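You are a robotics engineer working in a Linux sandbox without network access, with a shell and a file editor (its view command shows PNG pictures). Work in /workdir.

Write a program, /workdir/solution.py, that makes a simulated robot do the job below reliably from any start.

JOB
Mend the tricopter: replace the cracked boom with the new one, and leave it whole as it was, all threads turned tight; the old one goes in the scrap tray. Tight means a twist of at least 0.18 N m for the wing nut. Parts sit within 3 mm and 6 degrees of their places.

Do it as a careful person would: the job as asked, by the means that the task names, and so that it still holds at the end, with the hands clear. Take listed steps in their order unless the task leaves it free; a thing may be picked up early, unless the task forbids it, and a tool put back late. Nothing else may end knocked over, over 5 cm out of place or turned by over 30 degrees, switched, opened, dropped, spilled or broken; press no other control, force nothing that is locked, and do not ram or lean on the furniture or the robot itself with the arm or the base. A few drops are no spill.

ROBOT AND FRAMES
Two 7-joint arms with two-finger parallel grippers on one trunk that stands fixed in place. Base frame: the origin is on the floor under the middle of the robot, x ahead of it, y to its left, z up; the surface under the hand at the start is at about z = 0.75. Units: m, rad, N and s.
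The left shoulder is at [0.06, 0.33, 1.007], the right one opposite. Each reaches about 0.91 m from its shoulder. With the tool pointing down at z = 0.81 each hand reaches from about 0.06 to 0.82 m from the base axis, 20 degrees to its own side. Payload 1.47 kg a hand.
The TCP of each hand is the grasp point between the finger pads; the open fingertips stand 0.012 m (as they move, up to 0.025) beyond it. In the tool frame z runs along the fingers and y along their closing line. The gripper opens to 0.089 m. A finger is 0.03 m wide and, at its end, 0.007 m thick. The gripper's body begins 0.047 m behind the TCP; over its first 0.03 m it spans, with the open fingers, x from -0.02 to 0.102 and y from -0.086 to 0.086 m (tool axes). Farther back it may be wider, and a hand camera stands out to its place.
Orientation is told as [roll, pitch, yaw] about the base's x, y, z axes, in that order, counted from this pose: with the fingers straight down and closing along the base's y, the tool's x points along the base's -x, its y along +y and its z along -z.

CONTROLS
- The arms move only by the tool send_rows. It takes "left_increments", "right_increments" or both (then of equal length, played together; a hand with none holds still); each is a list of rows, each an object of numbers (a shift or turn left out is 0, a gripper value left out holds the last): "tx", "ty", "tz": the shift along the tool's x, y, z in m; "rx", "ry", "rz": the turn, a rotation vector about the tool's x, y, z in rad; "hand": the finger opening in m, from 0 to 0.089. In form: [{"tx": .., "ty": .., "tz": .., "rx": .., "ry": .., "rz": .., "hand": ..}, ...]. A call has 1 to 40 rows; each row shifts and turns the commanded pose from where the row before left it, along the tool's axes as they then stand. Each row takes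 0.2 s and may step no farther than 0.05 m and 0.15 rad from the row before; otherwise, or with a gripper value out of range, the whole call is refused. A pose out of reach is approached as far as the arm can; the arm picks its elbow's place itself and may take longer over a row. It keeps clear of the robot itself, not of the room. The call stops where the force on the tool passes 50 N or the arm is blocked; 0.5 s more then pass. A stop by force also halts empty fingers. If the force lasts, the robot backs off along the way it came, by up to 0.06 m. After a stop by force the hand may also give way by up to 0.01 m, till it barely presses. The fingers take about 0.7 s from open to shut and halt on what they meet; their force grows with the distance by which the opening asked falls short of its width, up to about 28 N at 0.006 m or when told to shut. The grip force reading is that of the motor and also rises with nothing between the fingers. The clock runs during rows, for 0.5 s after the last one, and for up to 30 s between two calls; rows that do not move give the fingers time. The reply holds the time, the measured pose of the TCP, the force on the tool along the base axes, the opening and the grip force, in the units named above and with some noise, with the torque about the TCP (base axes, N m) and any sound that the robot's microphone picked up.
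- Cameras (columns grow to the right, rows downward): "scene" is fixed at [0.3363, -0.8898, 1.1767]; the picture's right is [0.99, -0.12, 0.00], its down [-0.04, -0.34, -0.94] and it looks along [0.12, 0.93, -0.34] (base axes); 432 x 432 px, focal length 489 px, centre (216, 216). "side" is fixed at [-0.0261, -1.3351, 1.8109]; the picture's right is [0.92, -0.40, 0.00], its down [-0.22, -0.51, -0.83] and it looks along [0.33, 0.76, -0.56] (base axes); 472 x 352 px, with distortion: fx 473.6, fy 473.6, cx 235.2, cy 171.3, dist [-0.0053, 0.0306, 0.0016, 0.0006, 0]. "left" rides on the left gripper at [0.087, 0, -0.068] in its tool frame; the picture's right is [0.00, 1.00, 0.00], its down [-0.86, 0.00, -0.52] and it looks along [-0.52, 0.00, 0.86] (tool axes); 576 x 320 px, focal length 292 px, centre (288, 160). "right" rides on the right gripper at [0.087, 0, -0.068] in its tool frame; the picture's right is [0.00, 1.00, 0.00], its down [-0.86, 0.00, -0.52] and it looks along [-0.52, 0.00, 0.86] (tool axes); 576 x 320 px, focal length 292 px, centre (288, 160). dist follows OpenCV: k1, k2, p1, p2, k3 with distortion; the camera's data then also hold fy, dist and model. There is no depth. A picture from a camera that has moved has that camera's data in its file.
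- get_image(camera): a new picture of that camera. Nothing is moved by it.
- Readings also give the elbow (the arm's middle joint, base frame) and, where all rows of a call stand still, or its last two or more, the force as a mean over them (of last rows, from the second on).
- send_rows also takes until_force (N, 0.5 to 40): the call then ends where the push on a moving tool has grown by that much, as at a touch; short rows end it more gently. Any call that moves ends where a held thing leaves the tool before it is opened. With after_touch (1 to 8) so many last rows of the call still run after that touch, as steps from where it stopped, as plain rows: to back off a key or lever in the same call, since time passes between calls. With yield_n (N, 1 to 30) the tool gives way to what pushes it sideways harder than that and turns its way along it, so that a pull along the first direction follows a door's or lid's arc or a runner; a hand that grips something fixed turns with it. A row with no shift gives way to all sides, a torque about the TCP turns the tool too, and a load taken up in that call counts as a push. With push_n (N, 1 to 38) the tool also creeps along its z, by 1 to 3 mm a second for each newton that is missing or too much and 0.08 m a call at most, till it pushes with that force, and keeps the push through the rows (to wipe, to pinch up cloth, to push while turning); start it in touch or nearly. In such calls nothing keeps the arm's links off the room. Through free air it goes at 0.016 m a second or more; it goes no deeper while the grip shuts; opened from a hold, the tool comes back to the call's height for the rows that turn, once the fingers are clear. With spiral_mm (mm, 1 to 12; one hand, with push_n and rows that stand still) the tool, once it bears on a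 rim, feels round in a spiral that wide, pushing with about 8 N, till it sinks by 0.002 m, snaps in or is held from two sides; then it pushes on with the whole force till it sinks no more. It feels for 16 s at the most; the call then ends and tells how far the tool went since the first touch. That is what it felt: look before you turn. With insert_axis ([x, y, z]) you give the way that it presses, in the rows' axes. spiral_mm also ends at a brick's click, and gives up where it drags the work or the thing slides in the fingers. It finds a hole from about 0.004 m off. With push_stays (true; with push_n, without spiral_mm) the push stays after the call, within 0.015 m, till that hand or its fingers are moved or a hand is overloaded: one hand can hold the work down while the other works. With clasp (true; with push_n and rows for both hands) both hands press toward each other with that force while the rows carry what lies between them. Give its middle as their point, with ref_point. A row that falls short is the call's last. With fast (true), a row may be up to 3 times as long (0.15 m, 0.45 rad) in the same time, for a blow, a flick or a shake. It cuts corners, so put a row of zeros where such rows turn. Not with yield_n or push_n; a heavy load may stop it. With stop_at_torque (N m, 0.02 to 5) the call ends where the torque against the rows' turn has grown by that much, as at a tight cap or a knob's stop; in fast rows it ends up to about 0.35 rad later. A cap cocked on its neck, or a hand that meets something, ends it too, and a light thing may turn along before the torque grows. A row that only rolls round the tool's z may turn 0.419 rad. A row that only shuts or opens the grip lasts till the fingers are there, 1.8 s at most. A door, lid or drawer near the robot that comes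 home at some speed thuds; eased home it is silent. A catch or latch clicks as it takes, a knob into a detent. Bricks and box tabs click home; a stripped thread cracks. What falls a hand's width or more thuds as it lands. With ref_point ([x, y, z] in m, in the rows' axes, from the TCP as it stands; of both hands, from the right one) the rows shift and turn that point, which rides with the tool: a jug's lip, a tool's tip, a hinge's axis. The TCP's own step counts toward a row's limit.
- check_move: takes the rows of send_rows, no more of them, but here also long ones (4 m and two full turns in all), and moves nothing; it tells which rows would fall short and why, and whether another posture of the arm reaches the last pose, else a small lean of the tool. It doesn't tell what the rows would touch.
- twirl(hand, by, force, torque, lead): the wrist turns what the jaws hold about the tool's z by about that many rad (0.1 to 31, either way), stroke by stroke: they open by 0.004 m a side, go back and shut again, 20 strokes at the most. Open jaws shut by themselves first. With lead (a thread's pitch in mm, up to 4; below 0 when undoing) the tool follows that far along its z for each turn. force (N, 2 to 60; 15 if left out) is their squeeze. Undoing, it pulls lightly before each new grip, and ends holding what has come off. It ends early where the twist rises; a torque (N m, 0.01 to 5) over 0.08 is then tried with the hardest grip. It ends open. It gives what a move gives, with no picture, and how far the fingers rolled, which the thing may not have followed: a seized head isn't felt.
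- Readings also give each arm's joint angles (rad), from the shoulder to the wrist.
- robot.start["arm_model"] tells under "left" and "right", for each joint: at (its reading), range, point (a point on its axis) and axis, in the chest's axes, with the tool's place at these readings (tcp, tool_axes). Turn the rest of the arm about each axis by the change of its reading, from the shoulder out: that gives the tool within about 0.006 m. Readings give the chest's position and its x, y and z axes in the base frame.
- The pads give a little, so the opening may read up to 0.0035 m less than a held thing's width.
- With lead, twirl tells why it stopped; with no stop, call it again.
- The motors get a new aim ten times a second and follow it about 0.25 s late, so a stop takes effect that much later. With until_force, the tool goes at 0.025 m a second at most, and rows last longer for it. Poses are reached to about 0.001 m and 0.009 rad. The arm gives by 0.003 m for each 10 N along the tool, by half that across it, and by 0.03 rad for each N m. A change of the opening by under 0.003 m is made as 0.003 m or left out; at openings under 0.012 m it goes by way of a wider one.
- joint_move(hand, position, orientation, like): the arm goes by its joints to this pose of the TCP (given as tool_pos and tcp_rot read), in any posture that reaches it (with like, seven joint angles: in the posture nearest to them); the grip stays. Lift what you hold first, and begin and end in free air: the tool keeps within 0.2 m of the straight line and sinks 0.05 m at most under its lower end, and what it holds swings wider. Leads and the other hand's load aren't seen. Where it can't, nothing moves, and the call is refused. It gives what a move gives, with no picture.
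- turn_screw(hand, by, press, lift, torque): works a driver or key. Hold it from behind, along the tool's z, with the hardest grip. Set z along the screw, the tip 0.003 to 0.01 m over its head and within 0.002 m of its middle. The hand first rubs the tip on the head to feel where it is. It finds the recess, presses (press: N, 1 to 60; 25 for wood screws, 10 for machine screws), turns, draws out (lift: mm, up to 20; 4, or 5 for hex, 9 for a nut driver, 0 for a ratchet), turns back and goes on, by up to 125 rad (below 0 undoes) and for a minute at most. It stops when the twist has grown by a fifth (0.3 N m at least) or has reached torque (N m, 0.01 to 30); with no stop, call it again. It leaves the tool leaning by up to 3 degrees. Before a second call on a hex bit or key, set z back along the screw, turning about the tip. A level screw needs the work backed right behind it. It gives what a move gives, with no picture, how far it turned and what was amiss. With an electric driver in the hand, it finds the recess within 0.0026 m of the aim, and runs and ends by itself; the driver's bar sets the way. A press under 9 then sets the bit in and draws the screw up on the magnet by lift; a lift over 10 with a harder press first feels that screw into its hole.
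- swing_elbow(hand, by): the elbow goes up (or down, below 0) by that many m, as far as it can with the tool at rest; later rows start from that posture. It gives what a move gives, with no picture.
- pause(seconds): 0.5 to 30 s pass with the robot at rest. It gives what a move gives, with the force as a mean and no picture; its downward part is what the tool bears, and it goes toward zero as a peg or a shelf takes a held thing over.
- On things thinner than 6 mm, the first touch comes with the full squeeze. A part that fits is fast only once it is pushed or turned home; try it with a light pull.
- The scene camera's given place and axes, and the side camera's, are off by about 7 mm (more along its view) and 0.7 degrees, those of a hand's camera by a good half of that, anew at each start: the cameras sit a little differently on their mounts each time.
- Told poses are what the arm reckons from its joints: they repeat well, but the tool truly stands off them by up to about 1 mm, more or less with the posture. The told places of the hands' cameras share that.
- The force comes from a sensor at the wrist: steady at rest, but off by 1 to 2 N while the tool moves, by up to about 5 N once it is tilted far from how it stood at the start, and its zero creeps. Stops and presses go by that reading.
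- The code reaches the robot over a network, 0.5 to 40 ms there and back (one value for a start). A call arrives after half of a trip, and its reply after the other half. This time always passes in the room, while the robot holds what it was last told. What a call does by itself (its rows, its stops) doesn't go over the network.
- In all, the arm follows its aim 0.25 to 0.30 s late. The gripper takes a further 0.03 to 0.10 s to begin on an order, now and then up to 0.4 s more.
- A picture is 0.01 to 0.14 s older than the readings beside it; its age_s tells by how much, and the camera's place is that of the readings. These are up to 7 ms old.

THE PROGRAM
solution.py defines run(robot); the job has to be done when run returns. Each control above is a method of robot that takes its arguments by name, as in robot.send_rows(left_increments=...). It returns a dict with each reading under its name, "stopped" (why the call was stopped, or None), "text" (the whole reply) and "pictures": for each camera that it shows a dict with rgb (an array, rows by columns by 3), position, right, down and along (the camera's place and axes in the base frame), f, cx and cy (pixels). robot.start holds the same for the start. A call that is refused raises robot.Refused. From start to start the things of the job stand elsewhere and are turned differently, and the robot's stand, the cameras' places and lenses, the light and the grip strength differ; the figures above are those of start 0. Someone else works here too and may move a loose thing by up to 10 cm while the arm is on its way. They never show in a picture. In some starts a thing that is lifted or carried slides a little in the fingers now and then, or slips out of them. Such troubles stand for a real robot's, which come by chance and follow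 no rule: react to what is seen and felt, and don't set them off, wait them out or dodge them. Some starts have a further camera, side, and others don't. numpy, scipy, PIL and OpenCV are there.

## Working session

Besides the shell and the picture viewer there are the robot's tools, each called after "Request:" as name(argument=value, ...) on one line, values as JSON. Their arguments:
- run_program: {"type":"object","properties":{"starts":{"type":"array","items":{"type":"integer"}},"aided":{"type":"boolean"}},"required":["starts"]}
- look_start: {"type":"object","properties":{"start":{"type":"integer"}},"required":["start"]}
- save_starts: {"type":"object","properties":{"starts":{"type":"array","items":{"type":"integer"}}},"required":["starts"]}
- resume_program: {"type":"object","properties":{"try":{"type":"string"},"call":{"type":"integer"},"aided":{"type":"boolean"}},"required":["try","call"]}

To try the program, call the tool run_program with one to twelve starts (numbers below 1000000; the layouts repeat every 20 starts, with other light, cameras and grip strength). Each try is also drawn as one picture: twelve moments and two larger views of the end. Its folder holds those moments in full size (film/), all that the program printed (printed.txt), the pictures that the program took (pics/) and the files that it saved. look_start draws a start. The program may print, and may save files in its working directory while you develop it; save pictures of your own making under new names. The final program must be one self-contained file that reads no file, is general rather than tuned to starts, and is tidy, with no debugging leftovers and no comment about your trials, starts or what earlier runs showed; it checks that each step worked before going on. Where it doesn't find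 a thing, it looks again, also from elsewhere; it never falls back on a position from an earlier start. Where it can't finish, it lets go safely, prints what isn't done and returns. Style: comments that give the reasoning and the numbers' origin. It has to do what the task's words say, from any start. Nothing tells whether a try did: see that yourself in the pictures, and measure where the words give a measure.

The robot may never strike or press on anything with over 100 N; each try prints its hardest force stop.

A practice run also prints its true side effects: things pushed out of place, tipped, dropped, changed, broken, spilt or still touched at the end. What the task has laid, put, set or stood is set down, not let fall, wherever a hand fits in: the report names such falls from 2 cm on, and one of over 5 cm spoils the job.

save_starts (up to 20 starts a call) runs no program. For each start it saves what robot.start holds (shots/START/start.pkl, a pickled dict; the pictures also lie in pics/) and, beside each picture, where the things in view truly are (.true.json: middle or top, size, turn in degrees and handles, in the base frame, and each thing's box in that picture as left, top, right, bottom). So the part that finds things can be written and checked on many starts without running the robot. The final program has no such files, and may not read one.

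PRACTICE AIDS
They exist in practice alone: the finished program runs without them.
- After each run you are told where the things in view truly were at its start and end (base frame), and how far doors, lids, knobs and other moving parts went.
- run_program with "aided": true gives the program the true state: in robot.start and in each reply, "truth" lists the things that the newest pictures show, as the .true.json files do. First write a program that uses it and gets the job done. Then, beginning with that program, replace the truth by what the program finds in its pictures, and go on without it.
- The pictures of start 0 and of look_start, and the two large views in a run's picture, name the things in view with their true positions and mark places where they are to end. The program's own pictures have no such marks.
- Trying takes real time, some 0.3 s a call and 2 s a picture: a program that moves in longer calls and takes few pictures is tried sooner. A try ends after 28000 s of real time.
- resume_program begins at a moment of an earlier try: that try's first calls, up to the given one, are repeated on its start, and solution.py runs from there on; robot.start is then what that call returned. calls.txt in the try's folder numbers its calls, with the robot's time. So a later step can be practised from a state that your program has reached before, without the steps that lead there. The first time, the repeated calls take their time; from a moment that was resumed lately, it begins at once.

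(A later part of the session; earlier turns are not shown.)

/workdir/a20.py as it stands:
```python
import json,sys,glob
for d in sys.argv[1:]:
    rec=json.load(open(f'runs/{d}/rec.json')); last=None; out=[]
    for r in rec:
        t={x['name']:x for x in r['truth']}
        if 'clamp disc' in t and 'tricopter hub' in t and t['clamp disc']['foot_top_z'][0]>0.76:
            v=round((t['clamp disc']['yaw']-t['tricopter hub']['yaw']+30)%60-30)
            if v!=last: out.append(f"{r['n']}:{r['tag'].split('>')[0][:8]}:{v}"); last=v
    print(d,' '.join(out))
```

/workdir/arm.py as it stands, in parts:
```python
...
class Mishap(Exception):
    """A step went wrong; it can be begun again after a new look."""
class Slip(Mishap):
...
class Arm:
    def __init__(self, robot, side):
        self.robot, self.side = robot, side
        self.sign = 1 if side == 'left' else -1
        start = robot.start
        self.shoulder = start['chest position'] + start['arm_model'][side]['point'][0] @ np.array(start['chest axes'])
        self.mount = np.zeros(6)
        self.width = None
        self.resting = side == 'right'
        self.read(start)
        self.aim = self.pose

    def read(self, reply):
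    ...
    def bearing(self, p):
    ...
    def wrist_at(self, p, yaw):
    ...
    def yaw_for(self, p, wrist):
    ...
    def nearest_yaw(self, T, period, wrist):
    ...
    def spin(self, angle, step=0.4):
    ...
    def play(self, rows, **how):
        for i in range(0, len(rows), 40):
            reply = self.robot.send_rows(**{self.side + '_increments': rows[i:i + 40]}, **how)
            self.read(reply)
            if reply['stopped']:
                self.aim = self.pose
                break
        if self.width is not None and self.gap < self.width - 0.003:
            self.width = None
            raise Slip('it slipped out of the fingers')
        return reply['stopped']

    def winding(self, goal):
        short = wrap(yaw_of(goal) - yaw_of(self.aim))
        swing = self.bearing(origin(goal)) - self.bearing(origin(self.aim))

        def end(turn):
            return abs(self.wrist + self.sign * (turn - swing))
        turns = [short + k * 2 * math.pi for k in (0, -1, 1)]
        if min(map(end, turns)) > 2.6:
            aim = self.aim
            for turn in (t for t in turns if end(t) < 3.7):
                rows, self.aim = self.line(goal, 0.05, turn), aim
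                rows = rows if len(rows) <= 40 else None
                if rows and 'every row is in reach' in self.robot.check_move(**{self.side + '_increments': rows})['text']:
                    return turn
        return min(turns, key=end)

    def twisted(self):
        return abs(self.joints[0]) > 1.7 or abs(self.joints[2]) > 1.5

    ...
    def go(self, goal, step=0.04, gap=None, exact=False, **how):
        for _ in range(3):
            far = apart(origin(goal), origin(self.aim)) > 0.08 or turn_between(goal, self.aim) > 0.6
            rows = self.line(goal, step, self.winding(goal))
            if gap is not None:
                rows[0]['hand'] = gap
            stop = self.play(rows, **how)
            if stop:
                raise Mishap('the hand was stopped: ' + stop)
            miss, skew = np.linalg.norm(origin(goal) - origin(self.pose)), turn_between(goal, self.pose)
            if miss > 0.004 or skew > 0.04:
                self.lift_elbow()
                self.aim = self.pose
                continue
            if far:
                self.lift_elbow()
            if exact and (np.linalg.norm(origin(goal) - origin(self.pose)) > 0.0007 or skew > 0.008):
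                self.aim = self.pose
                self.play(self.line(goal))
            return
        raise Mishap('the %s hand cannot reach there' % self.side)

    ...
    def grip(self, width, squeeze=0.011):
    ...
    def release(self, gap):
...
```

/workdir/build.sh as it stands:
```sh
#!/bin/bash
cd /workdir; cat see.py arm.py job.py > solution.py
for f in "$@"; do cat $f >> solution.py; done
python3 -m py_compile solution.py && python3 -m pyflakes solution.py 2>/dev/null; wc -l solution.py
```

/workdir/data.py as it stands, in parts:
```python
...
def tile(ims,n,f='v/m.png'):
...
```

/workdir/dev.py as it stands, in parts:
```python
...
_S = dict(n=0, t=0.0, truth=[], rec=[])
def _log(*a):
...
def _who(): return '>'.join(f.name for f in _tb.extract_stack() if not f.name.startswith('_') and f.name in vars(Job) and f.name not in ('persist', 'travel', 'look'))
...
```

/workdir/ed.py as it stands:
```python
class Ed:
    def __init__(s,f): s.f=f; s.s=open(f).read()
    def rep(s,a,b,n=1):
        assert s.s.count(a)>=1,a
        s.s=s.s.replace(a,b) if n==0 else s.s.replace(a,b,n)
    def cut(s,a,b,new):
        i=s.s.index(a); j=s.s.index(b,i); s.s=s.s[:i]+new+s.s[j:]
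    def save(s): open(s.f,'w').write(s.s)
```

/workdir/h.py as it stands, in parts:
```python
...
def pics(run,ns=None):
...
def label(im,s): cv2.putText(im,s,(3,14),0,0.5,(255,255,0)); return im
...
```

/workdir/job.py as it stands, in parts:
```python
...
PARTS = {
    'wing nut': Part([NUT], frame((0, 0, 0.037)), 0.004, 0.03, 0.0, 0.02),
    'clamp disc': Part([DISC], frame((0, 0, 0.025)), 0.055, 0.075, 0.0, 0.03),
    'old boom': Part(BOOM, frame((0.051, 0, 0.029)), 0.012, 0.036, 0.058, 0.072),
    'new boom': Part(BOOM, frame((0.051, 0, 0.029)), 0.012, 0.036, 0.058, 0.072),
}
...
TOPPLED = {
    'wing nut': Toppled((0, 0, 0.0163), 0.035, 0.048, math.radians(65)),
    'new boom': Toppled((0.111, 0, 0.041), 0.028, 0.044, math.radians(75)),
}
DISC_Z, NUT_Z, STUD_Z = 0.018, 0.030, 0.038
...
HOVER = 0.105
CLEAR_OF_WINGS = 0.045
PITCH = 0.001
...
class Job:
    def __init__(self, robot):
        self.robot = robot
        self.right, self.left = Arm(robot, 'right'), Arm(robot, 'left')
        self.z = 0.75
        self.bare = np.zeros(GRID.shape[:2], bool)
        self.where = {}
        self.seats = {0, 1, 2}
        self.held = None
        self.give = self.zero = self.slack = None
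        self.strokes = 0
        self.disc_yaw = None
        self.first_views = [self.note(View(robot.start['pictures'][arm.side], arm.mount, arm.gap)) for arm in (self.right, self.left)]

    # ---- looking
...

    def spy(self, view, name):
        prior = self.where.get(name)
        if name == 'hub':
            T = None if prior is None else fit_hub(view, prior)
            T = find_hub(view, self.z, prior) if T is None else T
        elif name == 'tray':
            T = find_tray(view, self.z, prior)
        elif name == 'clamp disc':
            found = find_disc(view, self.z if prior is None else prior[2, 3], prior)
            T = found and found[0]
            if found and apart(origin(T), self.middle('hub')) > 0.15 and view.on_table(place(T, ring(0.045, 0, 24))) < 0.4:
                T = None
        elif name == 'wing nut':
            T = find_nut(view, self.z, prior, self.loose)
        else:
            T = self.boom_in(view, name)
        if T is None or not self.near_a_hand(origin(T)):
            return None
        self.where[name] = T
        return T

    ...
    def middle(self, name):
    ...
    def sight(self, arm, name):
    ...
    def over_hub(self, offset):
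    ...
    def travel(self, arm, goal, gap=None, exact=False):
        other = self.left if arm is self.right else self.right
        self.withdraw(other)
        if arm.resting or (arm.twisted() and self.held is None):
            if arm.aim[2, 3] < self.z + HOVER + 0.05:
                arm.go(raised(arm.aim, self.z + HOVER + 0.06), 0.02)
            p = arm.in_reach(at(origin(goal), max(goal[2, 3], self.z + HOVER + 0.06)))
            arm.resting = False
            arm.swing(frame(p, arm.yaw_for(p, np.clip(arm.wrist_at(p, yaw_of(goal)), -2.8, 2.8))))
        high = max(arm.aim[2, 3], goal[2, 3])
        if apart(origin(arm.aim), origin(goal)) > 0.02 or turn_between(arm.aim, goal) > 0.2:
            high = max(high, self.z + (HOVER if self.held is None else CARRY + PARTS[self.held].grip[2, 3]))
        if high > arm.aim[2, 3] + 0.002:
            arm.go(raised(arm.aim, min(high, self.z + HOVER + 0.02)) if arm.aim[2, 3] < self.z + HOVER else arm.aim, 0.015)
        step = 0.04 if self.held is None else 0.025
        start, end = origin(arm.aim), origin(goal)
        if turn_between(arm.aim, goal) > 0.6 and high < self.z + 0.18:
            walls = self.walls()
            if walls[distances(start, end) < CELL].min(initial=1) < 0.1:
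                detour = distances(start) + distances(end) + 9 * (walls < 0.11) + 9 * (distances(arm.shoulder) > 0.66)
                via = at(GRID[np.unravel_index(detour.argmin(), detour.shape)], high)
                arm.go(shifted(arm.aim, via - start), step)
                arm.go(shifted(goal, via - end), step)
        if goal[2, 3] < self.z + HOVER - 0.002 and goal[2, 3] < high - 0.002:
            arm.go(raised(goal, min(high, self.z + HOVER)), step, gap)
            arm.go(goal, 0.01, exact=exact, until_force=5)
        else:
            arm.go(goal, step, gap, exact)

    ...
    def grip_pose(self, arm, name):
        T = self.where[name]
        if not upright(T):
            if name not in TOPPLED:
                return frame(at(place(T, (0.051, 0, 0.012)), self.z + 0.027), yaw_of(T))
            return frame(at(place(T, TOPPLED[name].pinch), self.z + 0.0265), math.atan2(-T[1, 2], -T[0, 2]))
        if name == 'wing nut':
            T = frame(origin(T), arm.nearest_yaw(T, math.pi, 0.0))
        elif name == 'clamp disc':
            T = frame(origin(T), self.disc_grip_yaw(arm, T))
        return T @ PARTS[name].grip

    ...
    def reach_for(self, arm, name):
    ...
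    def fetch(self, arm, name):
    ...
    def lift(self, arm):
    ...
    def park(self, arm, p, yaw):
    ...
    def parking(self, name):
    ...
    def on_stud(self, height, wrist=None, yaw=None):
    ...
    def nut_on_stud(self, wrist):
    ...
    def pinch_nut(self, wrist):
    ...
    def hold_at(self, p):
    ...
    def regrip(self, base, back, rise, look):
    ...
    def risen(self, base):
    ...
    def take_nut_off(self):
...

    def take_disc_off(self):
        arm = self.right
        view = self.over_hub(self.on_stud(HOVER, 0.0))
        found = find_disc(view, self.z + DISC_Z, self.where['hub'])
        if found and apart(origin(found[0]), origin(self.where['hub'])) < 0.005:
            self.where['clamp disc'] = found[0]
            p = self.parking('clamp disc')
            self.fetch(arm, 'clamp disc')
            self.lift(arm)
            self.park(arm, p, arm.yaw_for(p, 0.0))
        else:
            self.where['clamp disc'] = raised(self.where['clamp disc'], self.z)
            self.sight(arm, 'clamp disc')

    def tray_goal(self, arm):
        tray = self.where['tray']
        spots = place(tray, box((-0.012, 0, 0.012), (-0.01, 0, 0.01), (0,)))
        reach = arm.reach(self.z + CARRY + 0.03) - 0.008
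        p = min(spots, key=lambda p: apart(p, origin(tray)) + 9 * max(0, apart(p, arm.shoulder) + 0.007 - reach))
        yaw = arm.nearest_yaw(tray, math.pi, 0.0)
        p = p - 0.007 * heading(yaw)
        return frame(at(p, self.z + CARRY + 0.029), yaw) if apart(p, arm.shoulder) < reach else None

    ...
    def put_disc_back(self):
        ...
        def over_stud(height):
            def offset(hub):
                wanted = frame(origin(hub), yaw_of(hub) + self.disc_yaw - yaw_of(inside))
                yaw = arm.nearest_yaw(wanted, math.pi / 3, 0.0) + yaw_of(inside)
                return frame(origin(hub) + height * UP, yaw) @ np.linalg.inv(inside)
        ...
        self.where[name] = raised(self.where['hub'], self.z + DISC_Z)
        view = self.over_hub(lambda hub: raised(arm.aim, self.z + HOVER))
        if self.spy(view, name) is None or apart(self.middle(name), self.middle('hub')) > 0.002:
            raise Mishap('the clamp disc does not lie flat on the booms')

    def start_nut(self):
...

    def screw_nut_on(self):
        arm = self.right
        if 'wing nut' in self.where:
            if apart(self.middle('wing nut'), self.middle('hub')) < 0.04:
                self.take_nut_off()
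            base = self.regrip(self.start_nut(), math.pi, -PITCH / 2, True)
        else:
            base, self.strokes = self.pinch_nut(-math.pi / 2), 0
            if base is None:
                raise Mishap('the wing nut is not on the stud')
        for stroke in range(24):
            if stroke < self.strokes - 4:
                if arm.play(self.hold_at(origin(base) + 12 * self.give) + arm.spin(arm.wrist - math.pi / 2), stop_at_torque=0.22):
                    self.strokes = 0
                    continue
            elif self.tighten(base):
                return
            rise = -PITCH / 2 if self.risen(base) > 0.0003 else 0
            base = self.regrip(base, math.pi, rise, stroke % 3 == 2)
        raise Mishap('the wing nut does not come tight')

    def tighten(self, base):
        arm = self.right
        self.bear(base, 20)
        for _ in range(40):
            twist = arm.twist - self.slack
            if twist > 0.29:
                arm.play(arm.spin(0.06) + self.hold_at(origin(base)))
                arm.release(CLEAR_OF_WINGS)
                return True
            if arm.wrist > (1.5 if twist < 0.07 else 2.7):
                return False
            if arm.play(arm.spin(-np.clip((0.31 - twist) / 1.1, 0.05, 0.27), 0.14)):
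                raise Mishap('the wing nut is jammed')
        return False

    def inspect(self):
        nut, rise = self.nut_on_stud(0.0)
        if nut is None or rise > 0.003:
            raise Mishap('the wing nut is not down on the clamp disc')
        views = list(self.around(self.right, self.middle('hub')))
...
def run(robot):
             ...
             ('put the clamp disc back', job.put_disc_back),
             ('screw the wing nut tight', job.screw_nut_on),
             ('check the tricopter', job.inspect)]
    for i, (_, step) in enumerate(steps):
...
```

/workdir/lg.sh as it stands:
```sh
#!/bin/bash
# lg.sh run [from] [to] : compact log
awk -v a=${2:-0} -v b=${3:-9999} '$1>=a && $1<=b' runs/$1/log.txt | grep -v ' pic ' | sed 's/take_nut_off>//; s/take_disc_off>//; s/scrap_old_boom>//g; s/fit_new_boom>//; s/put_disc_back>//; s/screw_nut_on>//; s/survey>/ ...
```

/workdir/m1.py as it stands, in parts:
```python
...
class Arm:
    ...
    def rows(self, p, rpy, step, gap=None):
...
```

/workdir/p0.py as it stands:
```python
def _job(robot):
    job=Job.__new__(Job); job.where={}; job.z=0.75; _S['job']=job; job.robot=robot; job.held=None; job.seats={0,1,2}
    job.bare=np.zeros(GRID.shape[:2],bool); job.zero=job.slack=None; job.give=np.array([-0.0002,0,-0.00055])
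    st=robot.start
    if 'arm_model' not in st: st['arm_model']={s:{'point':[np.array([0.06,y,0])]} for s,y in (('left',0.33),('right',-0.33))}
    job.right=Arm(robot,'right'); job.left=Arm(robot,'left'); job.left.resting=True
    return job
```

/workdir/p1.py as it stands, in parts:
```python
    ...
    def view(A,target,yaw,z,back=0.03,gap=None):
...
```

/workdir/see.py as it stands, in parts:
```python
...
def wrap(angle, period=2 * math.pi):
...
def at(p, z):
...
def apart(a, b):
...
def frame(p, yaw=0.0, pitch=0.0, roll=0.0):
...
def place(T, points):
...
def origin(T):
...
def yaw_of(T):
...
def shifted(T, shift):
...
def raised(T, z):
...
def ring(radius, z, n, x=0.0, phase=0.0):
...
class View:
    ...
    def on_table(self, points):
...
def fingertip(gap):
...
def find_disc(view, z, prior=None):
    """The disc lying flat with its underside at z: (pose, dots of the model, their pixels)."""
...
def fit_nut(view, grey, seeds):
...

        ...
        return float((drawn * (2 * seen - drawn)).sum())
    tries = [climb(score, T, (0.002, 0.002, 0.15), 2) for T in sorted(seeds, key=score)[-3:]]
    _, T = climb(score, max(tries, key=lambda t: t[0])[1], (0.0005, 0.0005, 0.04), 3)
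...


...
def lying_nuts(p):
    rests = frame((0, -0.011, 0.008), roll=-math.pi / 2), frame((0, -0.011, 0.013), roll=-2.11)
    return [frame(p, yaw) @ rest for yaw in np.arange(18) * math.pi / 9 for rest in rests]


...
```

```bash
cd /workdir && W=170 ./lg.sh 032_start32 189 201; W=170 ./lg.sh 032_start15 212 222; cat > a21.py <<'EOF'
exec(open('h.py').read())
P=pics('032_start32'); ims=[]
for p in P:
    if p['n'] in (193,200) or 'fit_new' in p['tag'] and 'rivet' in p['tag']:
        ims.append(label(p['rgb'].copy(),f"{p['n']} {p['tag']}"))
tile(ims[:4])
EOF
python3 a21.py; grep -n "def tile" -A6 data.py
```

```text
189 284 r fetch 1 p [0.4828,-0.2875,0.7762] y -3.042 q7 -0.164 F [-0.18,-0.16,1.32] T -0.01 g 0.056 
189 284 inside clamp disc [ -0.0042 0. -25.7557] 1.453111041389292
190 287 r lift 8 p [0.4832,-0.2882,0.832] y -3.042 q7 -0.058 F [-0.1,-0.3,-0.5] T 0.0 g 0.056 
191 289 r over_hub 10 p [0.591,-0.0641,0.8329] y -2.953 q7 0.129 F [0.1,-0.1,-0.5] T 0.01 g 0.056 
193 290 hub [ 0.5908 -0.0644 0.7504] -56.2 err [-0.7 1.1] 0.8 tilt 0 z [0.75,0.788]
194 291 r put_disc_back 3 p [0.592,-0.0644,0.8201] y -2.953 q7 0.108 F [0.0,-0.2,-0.4] T 0.0 g 0.0551 
195 292 r put_disc_back 1 p [0.5906,-0.0638,0.819] y -2.944 q7 0.101 F [0.1,-0.3,-0.3] T 0.01 g 0.0551 
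196 298 r put_disc_back 30 p [0.5904,-0.0641,0.7948] y -2.944 q7 0.093 F [-0.1,-0.5,0.1] T 0.0 g 0.0551 STOP stopped in row 28 (right hand): the forc
197 299 r put_disc_back 1 p [0.5903,-0.0642,0.7947] y -2.944 q7 0.093 F [-0.06,-0.35,-0.02] T 0.01 g 0.0748 
198 301 r over_hub 5 p [0.5902,-0.0646,0.8551] y -2.944 q7 0.122 F [0.0,-0.1,-0.4] T 0.0 g 0.0748 
199 301 r over_hub 1 p [0.5903,-0.0644,0.8551] y -2.944 q7 0.122 F [-0.02,-0.17,-0.15] T 0.0 g 0.0748 
200 301 hub [ 0.5912 -0.064 0.7504] -56.2 err [-0.3 0.5] 0.8 tilt 0 z [0.75,0.788]
200 301 spy clamp disc (([ 0.5913,-0.0636, 0.7684]),87.5,(1.0)) err [-0.7 0.4] 0.5 tilt 0 z [0.768,0.78]
201 303 r start_nut>fetch>reach_for 6 p [0.6296,-0.2797,0.855] y -3.051 q7 -0.182 F [0.0,0.2,-0.1] T 0.0 g 0.0299 
213 298 hub [ 0.5011 -0.1143 0.75 ] -58.3 err [0.2 0.4] -0.3 tilt 0 z [0.75,0.788]
214 299 r start_nut 3 p [0.5012,-0.1143,0.8321] y -1.119 q7 -1.449 F [0.3,-0.7,0.2] T 0.0 g 0.004 
215 300 r start_nut 1 p [0.5011,-0.1154,0.8309] y -1.118 q7 -1.44 F [0.3,-0.9,0.3] T 0.01 g 0.004 
216 301 r start_nut 4 p [0.5012,-0.1153,0.831] y -1.118 q7 -1.44 F [0.35,-0.88,0.39] T 0.01 g 0.004 
217 304 r start_nut 14 p [0.5011,-0.115,0.8232] y -1.119 q7 -1.426 F [0.2,-0.6,0.8] T 0.0 g 0.004 STOP stopped in row 11 (right hand): the forc
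218 307 r start_nut 12 p [0.5012,-0.1154,0.8224] y 2.028 q7 1.559 F [-0.1,-1.7,4.8] T 0.02 g 0.004 
219 309 r start_nut>nut_holds 7 p [0.5018,-0.1152,0.8253] y 2.028 q7 1.573 F [-0.28,-0.65,-2.31] T 0.0 g 0.004 
220 312 r regrip 11 p [0.5013,-0.1152,0.8226] y -1.11 q7 -1.436 F [-0.1,-1.0,0.3] T 0.0 g 0.0449 
222 313 r regrip 1 p [0.5032,-0.1162,0.8225] y -1.113 q7 -1.445 F [-0.1,-1.0,0.6] T 0.01 g 0.0449 
10:def tile(ims,n,f='v/m.png'):
11-    h=max(i.shape[0] for i in ims); w=max(i.shape[1] for i in ims)
12-    ims=[cv2.copyMakeBorder(i if i.ndim==3 else cv2.cvtColor(i,cv2.COLOR_GRAY2RGB),0,h-i.shape[0]+2,0,w-i.shape[1]+2,0) for i in ims]
13-    while len(ims)%n: ims.append(np.zeros_like(ims[0]))
14-    cv2.imwrite(f,np.vstack([np.hstack(ims[i:i+n]) for i in range(0,len(ims),n)])[...,::-1])Traceback (most recent call last):
  File "/workdir/a21.py", line 6, in <module>
    tile(ims[:4])
    ~~~~^^^^^^^^^
TypeError: tile() missing 1 required positional argument: 'n'
```

```bash
cd /workdir && cat > e2.py <<'EOF'
from ed import Ed
e=Ed('see.py')
e.rep("""    rests = frame((0, -0.011, 0.008), roll=-math.pi / 2), frame((0, -0.011, 0.013), roll=-2.11)
""","""    on_side = frame((0, -0.011, 0.008), roll=-math.pi / 2)
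    rests = [on_side @ frame((0, 0, 0), roll) for roll in (0, 0.35, -0.35)] + [frame((0, -0.011, 0.013), roll=-2.11)]
""")
e.rep("for T in sorted(seeds, key=score)[-3:]]","for T in sorted(seeds, key=score)[-max(3, len(seeds) // 12):]]")
e.save()
e=Ed('arm.py')
e.rep("        self.resting = side == 'right'\n","        self.resting = side == 'right'\n        self.stuck = False\n")
e.rep("for turn in (t for t in turns if end(t) < 3.7):","for turn in sorted((t for t in turns if end(t) < 3.7), key=lambda t: end(t) + 0.1 * abs(t)):")
e.rep("return abs(self.joints[0]) > 1.7 or","return self.stuck or abs(self.joints[0]) > 1.7 or")
e.rep("""        self.read(reply)
        self.aim = self.pose
        if reply['stopped']:
            raise Mishap('the arm was""","""        self.read(reply)
        self.aim, self.stuck = self.pose, False
        if reply['stopped']:
            raise Mishap('the arm was""")
e.rep("        raise Mishap('the %s hand cannot reach there'","        self.stuck = True\n        raise Mishap('the %s hand cannot reach there'")
e.save()
e=Ed('job.py')
e.rep("""                arm.go(shifted(arm.aim, via - start), step)
                arm.go(shifted(goal, via - end), step)
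""","""                for T in (arm.aim, goal):
                    arm.go(frame(via, yaw_of(T) + arm.bearing(via) - arm.bearing(origin(T))), step)
""")
e.rep("            return frame(at(place(T, TOPPLED[name].pinch), self.z + 0.0265), math","            z = self.z + fingertip(TOPPLED[name].width) + 0.0006\n            return frame(at(place(T, TOPPLED[name].pinch), z), math")
e.cut("            found = find_disc(view, self.z if prior is None","        elif name == 'wing nut':","            T = self.disc_in(view)\n")
e.rep("    def spy(self, view, name):","""    def disc_in(self, view):
        prior = self.where.get('clamp disc')
        found = find_disc(view, self.z + DISC_Z, prior)
        if found and apart(origin(found[0]), self.middle('hub')) < 0.005:
            return found[0]
        found = find_disc(view, self.z, prior)
        out = apart(origin(found[0]), self.middle('hub')) if found else 0
        return found[0] if out > 0.07 and (out < 0.15 or view.on_table(place(found[0], ring(0.045, 0, 24))) > 0.4) else None

    def spy(self, view, name):""")
e.cut("""        view = self.over_hub(self.on_stud(HOVER, 0.0))
        found = find_disc""","    def tray_goal","""        if self.disc_on_stud():
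            p = self.parking('clamp disc')
            self.fetch(arm, 'clamp disc')
            self.disc_wrist = arm.wrist_at(origin(arm.pose), yaw_of(arm.pose))
            self.lift(arm)
            self.park(arm, p, arm.yaw_for(p, 0.0))
        else:
            self.sight(arm, 'clamp disc')

""")
e.rep("    def take_disc_off(self):","""    def disc_on_stud(self):
        for wrist in (0.0, 0.8):
            T = self.spy(self.over_hub(self.on_stud(HOVER, wrist)), 'clamp disc')
            if T is not None:
                return apart(origin(T), self.middle('hub')) < 0.005
        return False

    def take_disc_off(self):""")
e.rep("self.disc_yaw = None\n","self.disc_yaw = None\n        self.disc_wrist = 0.0\n")
e.rep("arm.nearest_yaw(wanted, math.pi / 3, 0.0)","arm.nearest_yaw(wanted, math.pi / 3, self.disc_wrist)")
e.rep("""        view = self.over_hub(lambda hub: raised(arm.aim, self.z + HOVER))
        if self.spy(view, name) is None or apart(self.middle(name), self.middle('hub')) > 0.002:""","""        if not self.disc_on_stud():""")
e.cut("    def screw_nut_on(self):","    def tighten(self, base):","""    def screw_nut_on(self):
        arm = self.right
        if 'wing nut' not in self.where:
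            if self.nut_on_stud(0.0)[0] is not None:
                return
            self.take_nut_off()
        elif apart(self.middle('wing nut'), self.middle('hub')) < 0.04:
            self.take_nut_off()
        base = self.start_nut()
        for stroke in range(max(1, self.strokes - 4)):
            base = self.regrip(base, math.pi, -PITCH / 2, stroke % 3 == 0)
            if arm.play(self.hold_at(origin(base) + 12 * self.give) + arm.spin(arm.wrist - math.pi / 2), stop_at_torque=0.22):
                break
        self.leave_nut(base)

    def leave_nut(self, base):
        arm = self.right
        arm.play(self.hold_at(origin(base)))
        arm.release(CLEAR_OF_WINGS)

    def square_disc(self):
        arm, name = self.right, 'clamp disc'

        def askew():
            return wrap(yaw_of(self.where[name]) - yaw_of(self.where['hub']) - self.disc_yaw, math.pi / 3)
        for _ in range(3):
            if not self.disc_on_stud():
                raise Mishap('the clamp disc is not seen under the wing nut')
            turn = -askew()
            if abs(turn) < math.radians(2.5):
                return
            self.reach_for(arm, name)
            arm.grip(PARTS[name].width)
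            arm.play(arm.spin(turn, 0.05))
            arm.release(PARTS[name].opening)

    def tighten_nut(self):
        base = self.pinch_nut(-math.pi / 2)
        if base is None:
            raise Mishap('the wing nut is not on the stud')
        for stroke in range(20):
            if self.tighten(base):
                return
            base = self.regrip(base, math.pi, -PITCH / 2 if self.risen(base) > 0.0003 else 0, stroke % 3 == 1)
        raise Mishap('the wing nut does not come tight')

""")
e.rep("""                arm.play(arm.spin(0.06) + self.hold_at(origin(base)))
                arm.release(CLEAR_OF_WINGS)
""","""                arm.play(arm.spin(0.06))
                self.leave_nut(base)
""")
e.rep("""             ('screw the wing nut tight', job.screw_nut_on),
""","""             ('screw the wing nut on', job.screw_nut_on),
             ('turn the clamp disc as it was', job.square_disc),
             ('tighten the wing nut', job.tighten_nut),
""")
e.save()
e=Ed('p0.py'); e.rep("job.zero=","job.disc_wrist=0.0; job.zero="); e.save()
EOF
python3 e2.py && python3 mk.py 032_start23 229 "job.disc_yaw=0.6
for s in (job.screw_nut_on,job.square_disc,job.tighten_nut,job.inspect): job.persist(s)"; grep -m3 "spy clamp" runs/032_start23/log.txt; grep -m1 " hub " runs/032_start23/log.txt
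```

```text
1788 solution.py
 99   166   spy clamp disc (array([ 0.5379, -0.1585,  0.7684]), -100.6, np.float64(1.0)) err [-0.1  0.5] -0.6 tilt 0 z [0.768, 0.78]
102   169   spy clamp disc (array([ 0.5378, -0.1588,  0.7684]), 139.4, np.float64(1.0)) err [-0.2  0.2] -0.6 tilt 0 z [0.768, 0.78]
110   183   spy clamp disc (array([ 0.4603, -0.3847,  0.7504]), -158.2, np.float64(1.0)) err [0.3 0.3] -0.2 tilt 0 z [0.75, 0.762]
  7    17   spy hub (array([ 0.5365, -0.1655,  0.7504]), -132.4, np.float64(1.0)) 
```

Request:
resume_program(try="032_start23", call=229, aided=true)

```text
start 23: the program ran to its end; ended at 584 s after 159 calls; force stops 0; side effects: none; picture: runs/033_start23/film.png
truly, at the start (base frame, m): tricopter hub middle [0.51, -0.155, 0.769], turned -102.0 degrees; boom middle [0.641, -0.018, 0.774], turned 154.0 degrees; boom middle [0.616, -0.177, 0.774], turned -12.0 degrees; boom middle [0.514, -0.086, 0.774], turned 108.0 degrees; clamp disc middle [0.539, -0.161, 0.774], turned -102.0 degrees; wing nut middle [0.539, -0.161, 0.791], turned -102.0 degrees; cracked boom middle [0.486, -0.22, 0.774], turned -132.0 degrees; tri scrap top [0.732, 0.245, 0.754], turned -112.0 degrees; receiver card middle [0.602, -0.635, 0.775], turned 180.0 degrees; scrap tray middle [0.732, 0.245, 0.765], turned -112.0 degrees
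truly, at the end (base frame, m): tricopter hub middle [0.51, -0.154, 0.769], turned -101.0 degrees; boom middle [0.488, -0.22, 0.774], turned -129.0 degrees; boom middle [0.617, -0.174, 0.774], turned -11.0 degrees; boom middle [0.513, -0.084, 0.774], turned 110.0 degrees; clamp disc middle [0.539, -0.159, 0.774], turned -157.0 degrees; wing nut middle [0.539, -0.159, 0.791], turned -95.0 degrees; cracked boom middle [0.731, 0.239, 0.778], turned -111.0 degrees; tri scrap top [0.733, 0.245, 0.754], turned -112.0 degrees; leaflet middle [0.853, -0.115, 0.883], turned -97.0 degrees
```

```bash
cd /workdir; W=140 ./lg.sh 033_start23 0 200 | grep -vE "around|regrip|bear|tighten " | head -90; python3 a20.py 033_start23
```

```text
 1 352 r start_nut>fetch>reach_for 1 p [0.5802,-0.3739,0.8552] y 3.058 q7 -0.026 F [0.0,-0.2,-0.4] T 0.0 g 0.03 
 2 352 spy wing nut (([ 0.5859,-0.3551, 0.7584]),-60.0,(0.0)) err [-9.1 -5.1] -0.0 tilt 90 z [0.745,0.771]
 3 354 r start_nut>fetch>reach_for 5 p [0.5993,-0.3478,0.8553] y -2.62 q7 -0.552 F [-0.3,-0.3,-0.5] T 0.01 g 0.0479 
 5 355 spy wing nut (([ 0.5855,-0.3551, 0.7584]),-60.0,(0.0)) err [-9.5 -5.1] -0.0 tilt 90 z [0.745,0.771]
 6 356 r start_nut>fetch>reach_for 2 p [0.599,-0.3472,0.8268] y -2.622 q7 -0.548 F [-0.7,-0.3,-0.4] T 0.0 g 0.0479 
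 7 356 r start_nut>fetch>reach_for 1 p [0.5996,-0.3462,0.8291] y -2.613 q7 -0.553 F [-0.1,-0.4,-0.2] T 0.01 g 0.0479 
 8 360 r start_nut>fetch>reach_for 12 p [0.5994,-0.3466,0.7763] y -2.613 q7 -0.553 F [-0.4,-0.3,-0.2] T 0.01 g 0.0479 
 9 360 r start_nut>fetch>reach_for 1 p [0.5995,-0.3469,0.7756] y -2.621 q7 -0.552 F [-0.2,-0.2,-0.5] T 0.01 g 0.0479 
 10 361 r start_nut>fetch 1 p [0.5996,-0.3468,0.7758] y -2.621 q7 -0.552 F [-0.36,-0.12,-0.11] T 0.01 g 0.034 
 11 364 r start_nut>fetch>stand_up>lift 9 p [0.6001,-0.3472,0.8434] y -2.621 q7 -0.553 F [-0.1,-0.4,-0.6] T 0.01 g 0.034 Q [-0. 0.4 0. 1.9 -
 12 365 r start_nut>fetch>stand_up 3 p [0.611,-0.375,0.8433] y -2.325 q7 -0.887 F [-0.1,-0.4,-0.6] T 0.01 g 0.034 Q [-0.1 0.4 0. 1.9 -0. 0.9
 13 367 r start_nut>fetch>stand_up 9 p [0.6112,-0.3752,0.8256] y -2.335 q7 -2.555 F [-0.4,0.5,-0.7] T -0.08 g 0.034 Q [-0.9 0.5 0.6 2.2 1.5 
 15 378 r start_nut>fetch>stand_up 40 p [0.6106,-0.3748,0.7757] y -2.337 q7 -2.669 F [0.2,0.2,-0.6] T 0.0 g 0.034 Q [-0.8 0.6 0.4 2.1 1.6 0.
 16 379 r start_nut>fetch>stand_up 1 p [0.6106,-0.3748,0.7757] y -2.337 q7 -2.669 F [-0.08,0.22,-1.07] T -0.01 g 0.0578 Q [-0.8 0.6 0.4 2.1 
 17 379 check every row is in reach
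 18 381 r start_nut>fetch>stand_up 7 p [0.5788,-0.4082,0.8171] y -2.337 q7 -2.587 F [-0.2,0.2,-1.0] T -0.04 g 0.0578 Q [-0.8 0.5 0.4 2.2 1.5
 19 383 r start_nut>fetch>stand_up 9 p [0.6094,-0.3758,0.8852] y -2.32 q7 -0.887 F [-0.5,-0.1,0.0] T 0.01 g 0.0578 Q [-0.1 0.3 0.1 1.8 -0. 1
 21 384 spy wing nut (([ 0.6155,-0.3694, 0.7504]),116.7,(1.0)) err [0.5 0.6] -0.3 tilt 0 z [0.75,0.771]
 22 388 r start_nut>fetch>reach_for 14 p [0.6153,-0.3698,0.8558] y 2.033 q7 0.965 F [-0.3,0.0,-0.9] T 0.0 g 0.0297 
 24 388 spy wing nut (([ 0.6156,-0.3702, 0.7504]),116.7,(1.0)) err [ 0.6 -0.2] -0.3 tilt 0 z [0.75,0.771]
 25 390 r start_nut>fetch>reach_for 2 p [0.6152,-0.3699,0.8285] y 2.037 q7 0.955 F [-0.3,-0.5,-0.1] T 0.01 g 0.0297 
 26 392 r start_nut>fetch>reach_for 10 p [0.6153,-0.37,0.7871] y 2.037 q7 0.941 F [-0.1,-0.6,-0.3] T 0.01 g 0.0297 
 27 392 spy wing nut (([ 0.6156,-0.3702, 0.7504]),117.2,(1.0)) err [ 0.6 -0.2] 0.2 tilt 0 z [0.75,0.771]
 28 393 r start_nut>fetch 1 p [0.6153,-0.37,0.7873] y 2.037 q7 0.941 F [-0.19,-0.48,-0.12] T 0.01 g 0.004 
 28 393 inside wing nut [ -0.2184 0. -36.8592] 1.214306433183765e-17
 29 396 r start_nut>lift 8 p [0.6148,-0.3709,0.8436] y 2.037 q7 0.958 F [0.1,-0.7,-0.7] T 0.0 g 0.004 
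 30 401 r start_nut>over_hub 22 p [0.5374,-0.1597,0.8439] y -1.223 q7 -1.478 F [0.1,-0.2,-0.7] T 0.01 g 0.004 
 32 401 hub [ 0.5383 -0.1584 0.7504] -130.6 err [-0. -0.2] -0.6 tilt 0 z [0.75,0.788]
 33 403 r start_nut 3 p [0.5374,-0.1591,0.8315] y -1.225 q7 -1.466 F [-0.2,-0.5,-0.3] T 0.01 g 0.004 
 34 403 r start_nut 1 p [0.5383,-0.1584,0.8319] y -1.225 q7 -1.464 F [-0.3,-0.3,-0.4] T 0.01 g 0.004 
 35 405 r start_nut 4 p [0.5383,-0.1584,0.8319] y -1.225 q7 -1.464 F [-0.32,-0.36,-0.42] T 0.01 g 0.004 
 36 408 r start_nut 15 p [0.5382,-0.1587,0.823] y -1.225 q7 -1.459 F [-0.1,-0.5,-0.4] T 0.02 g 0.004 STOP stopped in row 13 (right hand): th
 37 411 r start_nut 12 p [0.5379,-0.1587,0.8225] y 1.916 q7 1.529 F [-1.4,-1.1,3.8] T 0.04 g 0.004 
 38 413 r start_nut>nut_holds 7 p [0.5384,-0.1587,0.8251] y 1.92 q7 1.525 F [-0.49,-0.2,-3.05] T 0.01 g 0.004 
 43 420 r screw_nut_on 10 p [0.5387,-0.1577,0.8229] y 2.035 q7 1.415 F [0.0,1.0,7.8] T 0.04 g 0.004 
 46 428 r screw_nut_on 10 p [0.5384,-0.1593,0.8217] y 2.042 q7 1.403 F [-0.1,-1.2,7.8] T 0.05 g 0.004 
 49 435 r screw_nut_on 10 p [0.5388,-0.1594,0.8216] y 2.037 q7 1.408 F [0.0,-0.5,7.7] T 0.04 g 0.004 
 54 443 r screw_nut_on 10 p [0.5388,-0.1599,0.8204] y 2.016 q7 1.41 F [-0.4,-3.1,8.1] T 0.04 g 0.004 
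 57 450 r screw_nut_on 10 p [0.5385,-0.1591,0.8195] y 2.018 q7 1.412 F [-1.3,-2.6,8.8] T 0.04 g 0.004 
 60 457 r screw_nut_on 10 p [0.5386,-0.1584,0.8194] y 2.01 q7 1.408 F [0.8,-1.4,7.9] T 0.04 g 0.004 
 65 465 r screw_nut_on 10 p [0.5385,-0.1587,0.8187] y 2.028 q7 1.375 F [-1.1,-1.1,8.5] T 0.02 g 0.004 
 68 472 r screw_nut_on 10 p [0.5389,-0.1585,0.8185] y 2.0 q7 1.415 F [0.5,-0.9,7.6] T 0.03 g 0.004 
 71 479 r screw_nut_on 10 p [0.5386,-0.1588,0.8176] y 1.991 q7 1.412 F [-1.9,-2.6,9.0] T 0.04 g 0.004 
 72 480 r leave_nut 2 p [0.5384,-0.159,0.8177] y 1.993 q7 1.408 F [0.3,-0.4,-0.1] T 0.0 g 0.004 
 73 482 r leave_nut 1 p [0.5389,-0.1596,0.8188] y 1.993 q7 1.408 F [-0.29,-0.25,-0.57] T 0.01 g 0.0449 
 74 483 r square_disc>disc_on_stud>over_hub 3 p [0.5381,-0.1593,0.8558] y 1.993 q7 1.428 F [0.1,-0.6,-0.8] T 0.01 g 0.0449 
 75 486 r square_disc>disc_on_stud>over_hub 11 p [0.5385,-0.159,0.8554] y -2.793 q7 -0.019 F [-0.1,-0.6,-0.2] T 0.0 g 0.0449 
 77 486 hub [ 0.5386 -0.1585 0.7504] -131.5 err [0.4 0.2] -0.5 tilt 0 z [0.75,0.788]
 77 486 spy clamp disc None truth [ 0.538 -0.159 0.774] tilt 0 z [0.768,0.78]
 78 488 r square_disc>disc_on_stud>over_hub 6 p [0.5382,-0.1583,0.8558] y 2.681 q7 0.764 F [-0.2,-0.3,0.2] T 0.0 g 0.0449 
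 80 489 hub [ 0.5382 -0.1588 0.7504] -131.6 err [ 0. -0.1] -0.6 tilt 0 z [0.75,0.788]
 80 489 spy clamp disc (([ 0.5378,-0.1585, 0.7684]),-40.7,(1.0)) err [-0.2 0.5] 0.3 tilt 0 z [0.768,0.78]
 81 492 r square_disc>reach_for 10 p [0.5379,-0.1589,0.8555] y -2.298 q7 -0.503 F [-0.4,-0.7,-0.3] T 0.0 g 0.0749 
 83 493 spy clamp disc (([ 0.5381,-0.1589, 0.7684]),-160.8,(1.0)) err [0.1 0.1] 0.2 tilt 0 z [0.768,0.78]
 84 494 r square_disc>reach_for 2 p [0.5378,-0.1589,0.8282] y -2.302 q7 -0.501 F [-0.2,-0.6,-0.1] T 0.01 g 0.0749 
 85 496 r square_disc>reach_for 8 p [0.538,-0.1589,0.7935] y -2.302 q7 -0.501 F [-0.1,-0.8,-0.1] T 0.01 g 0.0749 
 86 496 spy clamp disc (([ 0.5381,-0.1591, 0.7684]),-40.9,(1.0)) err [ 0.1 -0.1] 0.1 tilt 0 z [0.768,0.78]
 87 497 r square_disc 1 p [0.5379,-0.1587,0.7934] y -2.295 q7 -0.508 F [-0.24,-0.6,-0.06] T 0.01 g 0.0554 
 88 498 r square_disc 2 p [0.538,-0.1589,0.7932] y -2.236 q7 -0.564 F [-0.3,-0.9,-0.3] T 0.01 g 0.0554 
 89 499 r square_disc 1 p [0.538,-0.1589,0.7932] y -2.236 q7 -0.564 F [-0.36,-0.87,-0.25] T 0.0 g 0.0742 
 90 501 r square_disc>disc_on_stud>over_hub 5 p [0.5379,-0.1593,0.8563] y -2.236 q7 -0.564 F [-0.2,-0.7,-0.4] T 0.01 g 0.0742 
 91 502 r square_disc>disc_on_stud>over_hub 5 p [0.5379,-0.1593,0.8556] y -2.801 q7 -0.016 F [-0.2,-0.4,-0.4] T 0.01 g 0.0742 
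 92 502 hub [ 0.538 -0.1585 0.7504] -131.5 err [-0.2 0.2] -0.5 tilt 0 z [0.75,0.788]
 92 502 spy clamp disc None truth [ 0.538 -0.158 0.774] tilt 0 z [0.768,0.78]
 93 504 r square_disc>disc_on_stud>over_hub 6 p [0.5378,-0.1586,0.8559] y 2.684 q7 0.761 F [-0.3,-0.5,-0.1] T 0.0 g 0.0742 
 95 505 hub [ 0.5385 -0.159 0.7504] -131.5 err [ 0.2 -0.3] -0.5 tilt 0 z [0.75,0.788]
 95 505 spy clamp disc (([ 0.5385,-0.1582, 0.7684]),-97.3,(1.0)) err [ 0.5 -0.2] -0.3 tilt 0 z [0.768,0.78]
 96 509 r tighten_nut>pinch_nut>nut_on_stud>over_hub 17 p [0.5389,-0.1589,0.8559] y -1.222 q7 -1.548 F [-0.6,-0.4,-0.1] T 0.0 g 0.0742 
 98 510 hub [ 0.5385 -0.1583 0.7504] -131.6 err [0.3 0.3] -0.6 tilt 0 z [0.75,0.788]
 98 510 nut rise 0.00018291832450382066
 99 511 r tighten_nut>pinch_nut>over_hub 1 p [0.5378,-0.1582,0.8557] y -1.157 q7 -1.609 F [-0.1,-0.7,-0.1] T 0.01 g 0.0742 
100 511 hub [ 0.5382 -0.1582 0.7504] -131.5 err [0. 0.5] -0.5 tilt 0 z [0.75,0.788]
101 513 r tighten_nut>pinch_nut 8 p [0.5384,-0.1583,0.817] y -1.159 q7 -1.599 F [-0.3,-0.2,0.2] T 0.0 g 0.0446 
102 514 r tighten_nut>pinch_nut 4 p [0.5385,-0.1581,0.8174] y -1.159 q7 -1.599 F [-0.32,-0.34,0.09] T 0.01 g 0.0446 
103 516 r tighten_nut>pinch_nut 1 p [0.5385,-0.1581,0.8173] y -1.157 q7 -1.599 F [-0.16,-0.27,0.07] T 0.03 g 0.004 
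141 559 r tighten_nut>tighten>leave_nut 3 p [0.5384,-0.1591,0.8175] y 1.475 q7 1.82 F [-0.1,-0.6,-0.8] T 0.01 g 0.004 
142 561 r tighten_nut>tighten>leave_nut 1 p [0.5388,-0.158,0.8181] y 1.475 q7 1.824 F [-0.21,-0.67,-0.47] T 0.01 g 0.0449 
143 562 r inspect>nut_on_stud>over_hub 3 p [0.5378,-0.1582,0.8562] y 1.475 q7 1.866 F [-0.2,-0.8,-0.1] T 0.0 g 0.0449 
144 566 r inspect>nut_on_stud>over_hub 15 p [0.5381,-0.1574,0.8553] y -2.794 q7 -0.061 F [-0.2,-0.9,-0.1] T 0.0 g 0.0449 
146 566 hub [ 0.5399 -0.1591 0.7504] -131.0 err [0.7 0.6] 0.0 tilt 0 z [0.75,0.788]
146 566 nut rise 0.0001820847711222071
033_start23 2:screw_nu:0 40:screw_nu:-1 51:screw_nu:0 92:square_d:4
```

```bash
cd /workdir && cat > e3.py <<'EOF'
from ed import Ed
e=Ed('job.py')
e.rep("for wrist in (0.0, 0.8):\n            T = self.spy","for wrist in (0.0, 0.8, 1.6, -0.8):\n            T = self.spy")
e.cut("    def square_disc(self):","    def tighten_nut","""    def square_disc(self):
        arm, name = self.right, 'clamp disc'
        for _ in range(3):
            seen = self.disc_on_stud()
            turn = wrap(yaw_of(self.where['hub']) + self.disc_yaw - yaw_of(self.where[name]), math.pi / 3)
            if not seen or abs(turn) < math.radians(2.5):
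                return
            self.travel(arm, self.grip_pose(arm, name), PARTS[name].opening, exact=True)
            arm.grip(PARTS[name].width)
            arm.play(arm.spin(turn, 0.05))
            arm.release(PARTS[name].opening)

""")
e.save()
EOF
python3 e3.py; cat > inj.py <<'EOF'


# ======== development only: drop what is carried once
import zlib as _z
TRIES = 4
_play = Arm.play
def _inj(self, rows, **how):
    j = _S.get('job')
    if 'plan' not in _S:
        r = np.random.default_rng(_z.crc32(np.array(self.robot.start['pictures']['scene']['rgb']).tobytes()))
        _S['plan'] = [_CASES[r.integers(len(_CASES))], r.random(), r.integers(2)]
        _log('PLAN', _S['plan'])
    (step, sub), frac, skip = _S['plan']
    w = _who()
    if j is not None and j.held is not None and self.width is not None and not _S.get('done') and w.startswith(step) and w.split('>')[-1] in sub and len(rows) > 3:
        _S['done'] = True
        k = max(1, int(len(rows) * frac)); key = self.side + '_increments'
        self.read(self.robot.send_rows(**{key: rows[:k][:39] + [{'hand': min(0.089, self.gap + 0.03)}]}))
        self.read(self.robot.send_rows(**{key: [{}] * 3 + [{'hand': max(0, self.width - 0.011)}]}))
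        self.aim = self.pose; self.width = None
        _log('INJECTED', j.held)
        raise Slip('it slipped out of the fingers (injected)')
    return _play(self, rows, **how)
Arm.play = _inj
_CASES = [('fit_new_boom', ('over_hub',))] * 4 + [('fit_new_boom', ('lift',))] + [('scrap_old_boom', ('across_tray', 'park'))] * 3 + [('scrap_old_boom', ('lift',))] + \
    [('take_disc_off', ('park',)), ('put_disc_back', ('over_hub',)), ('screw_nut_on', ('over_hub',)), ('take_nut_off', ('park',))]
EOF
./build.sh dev.py inj.py
cat > sm.sh <<'EOF'
#!/bin/bash
# sm.sh NNN : short summary of a batch
for d in runs/$1_*; do echo "== $d"; grep -E "PLAN|INJECTED|PRINT|rescue [a-z]+ [a-z]+ (True|False)|Error|MOVED" $d/log.txt | cut -c1-150; done
EOF
chmod +x sm.sh
```

```text
1791 solution.py
```

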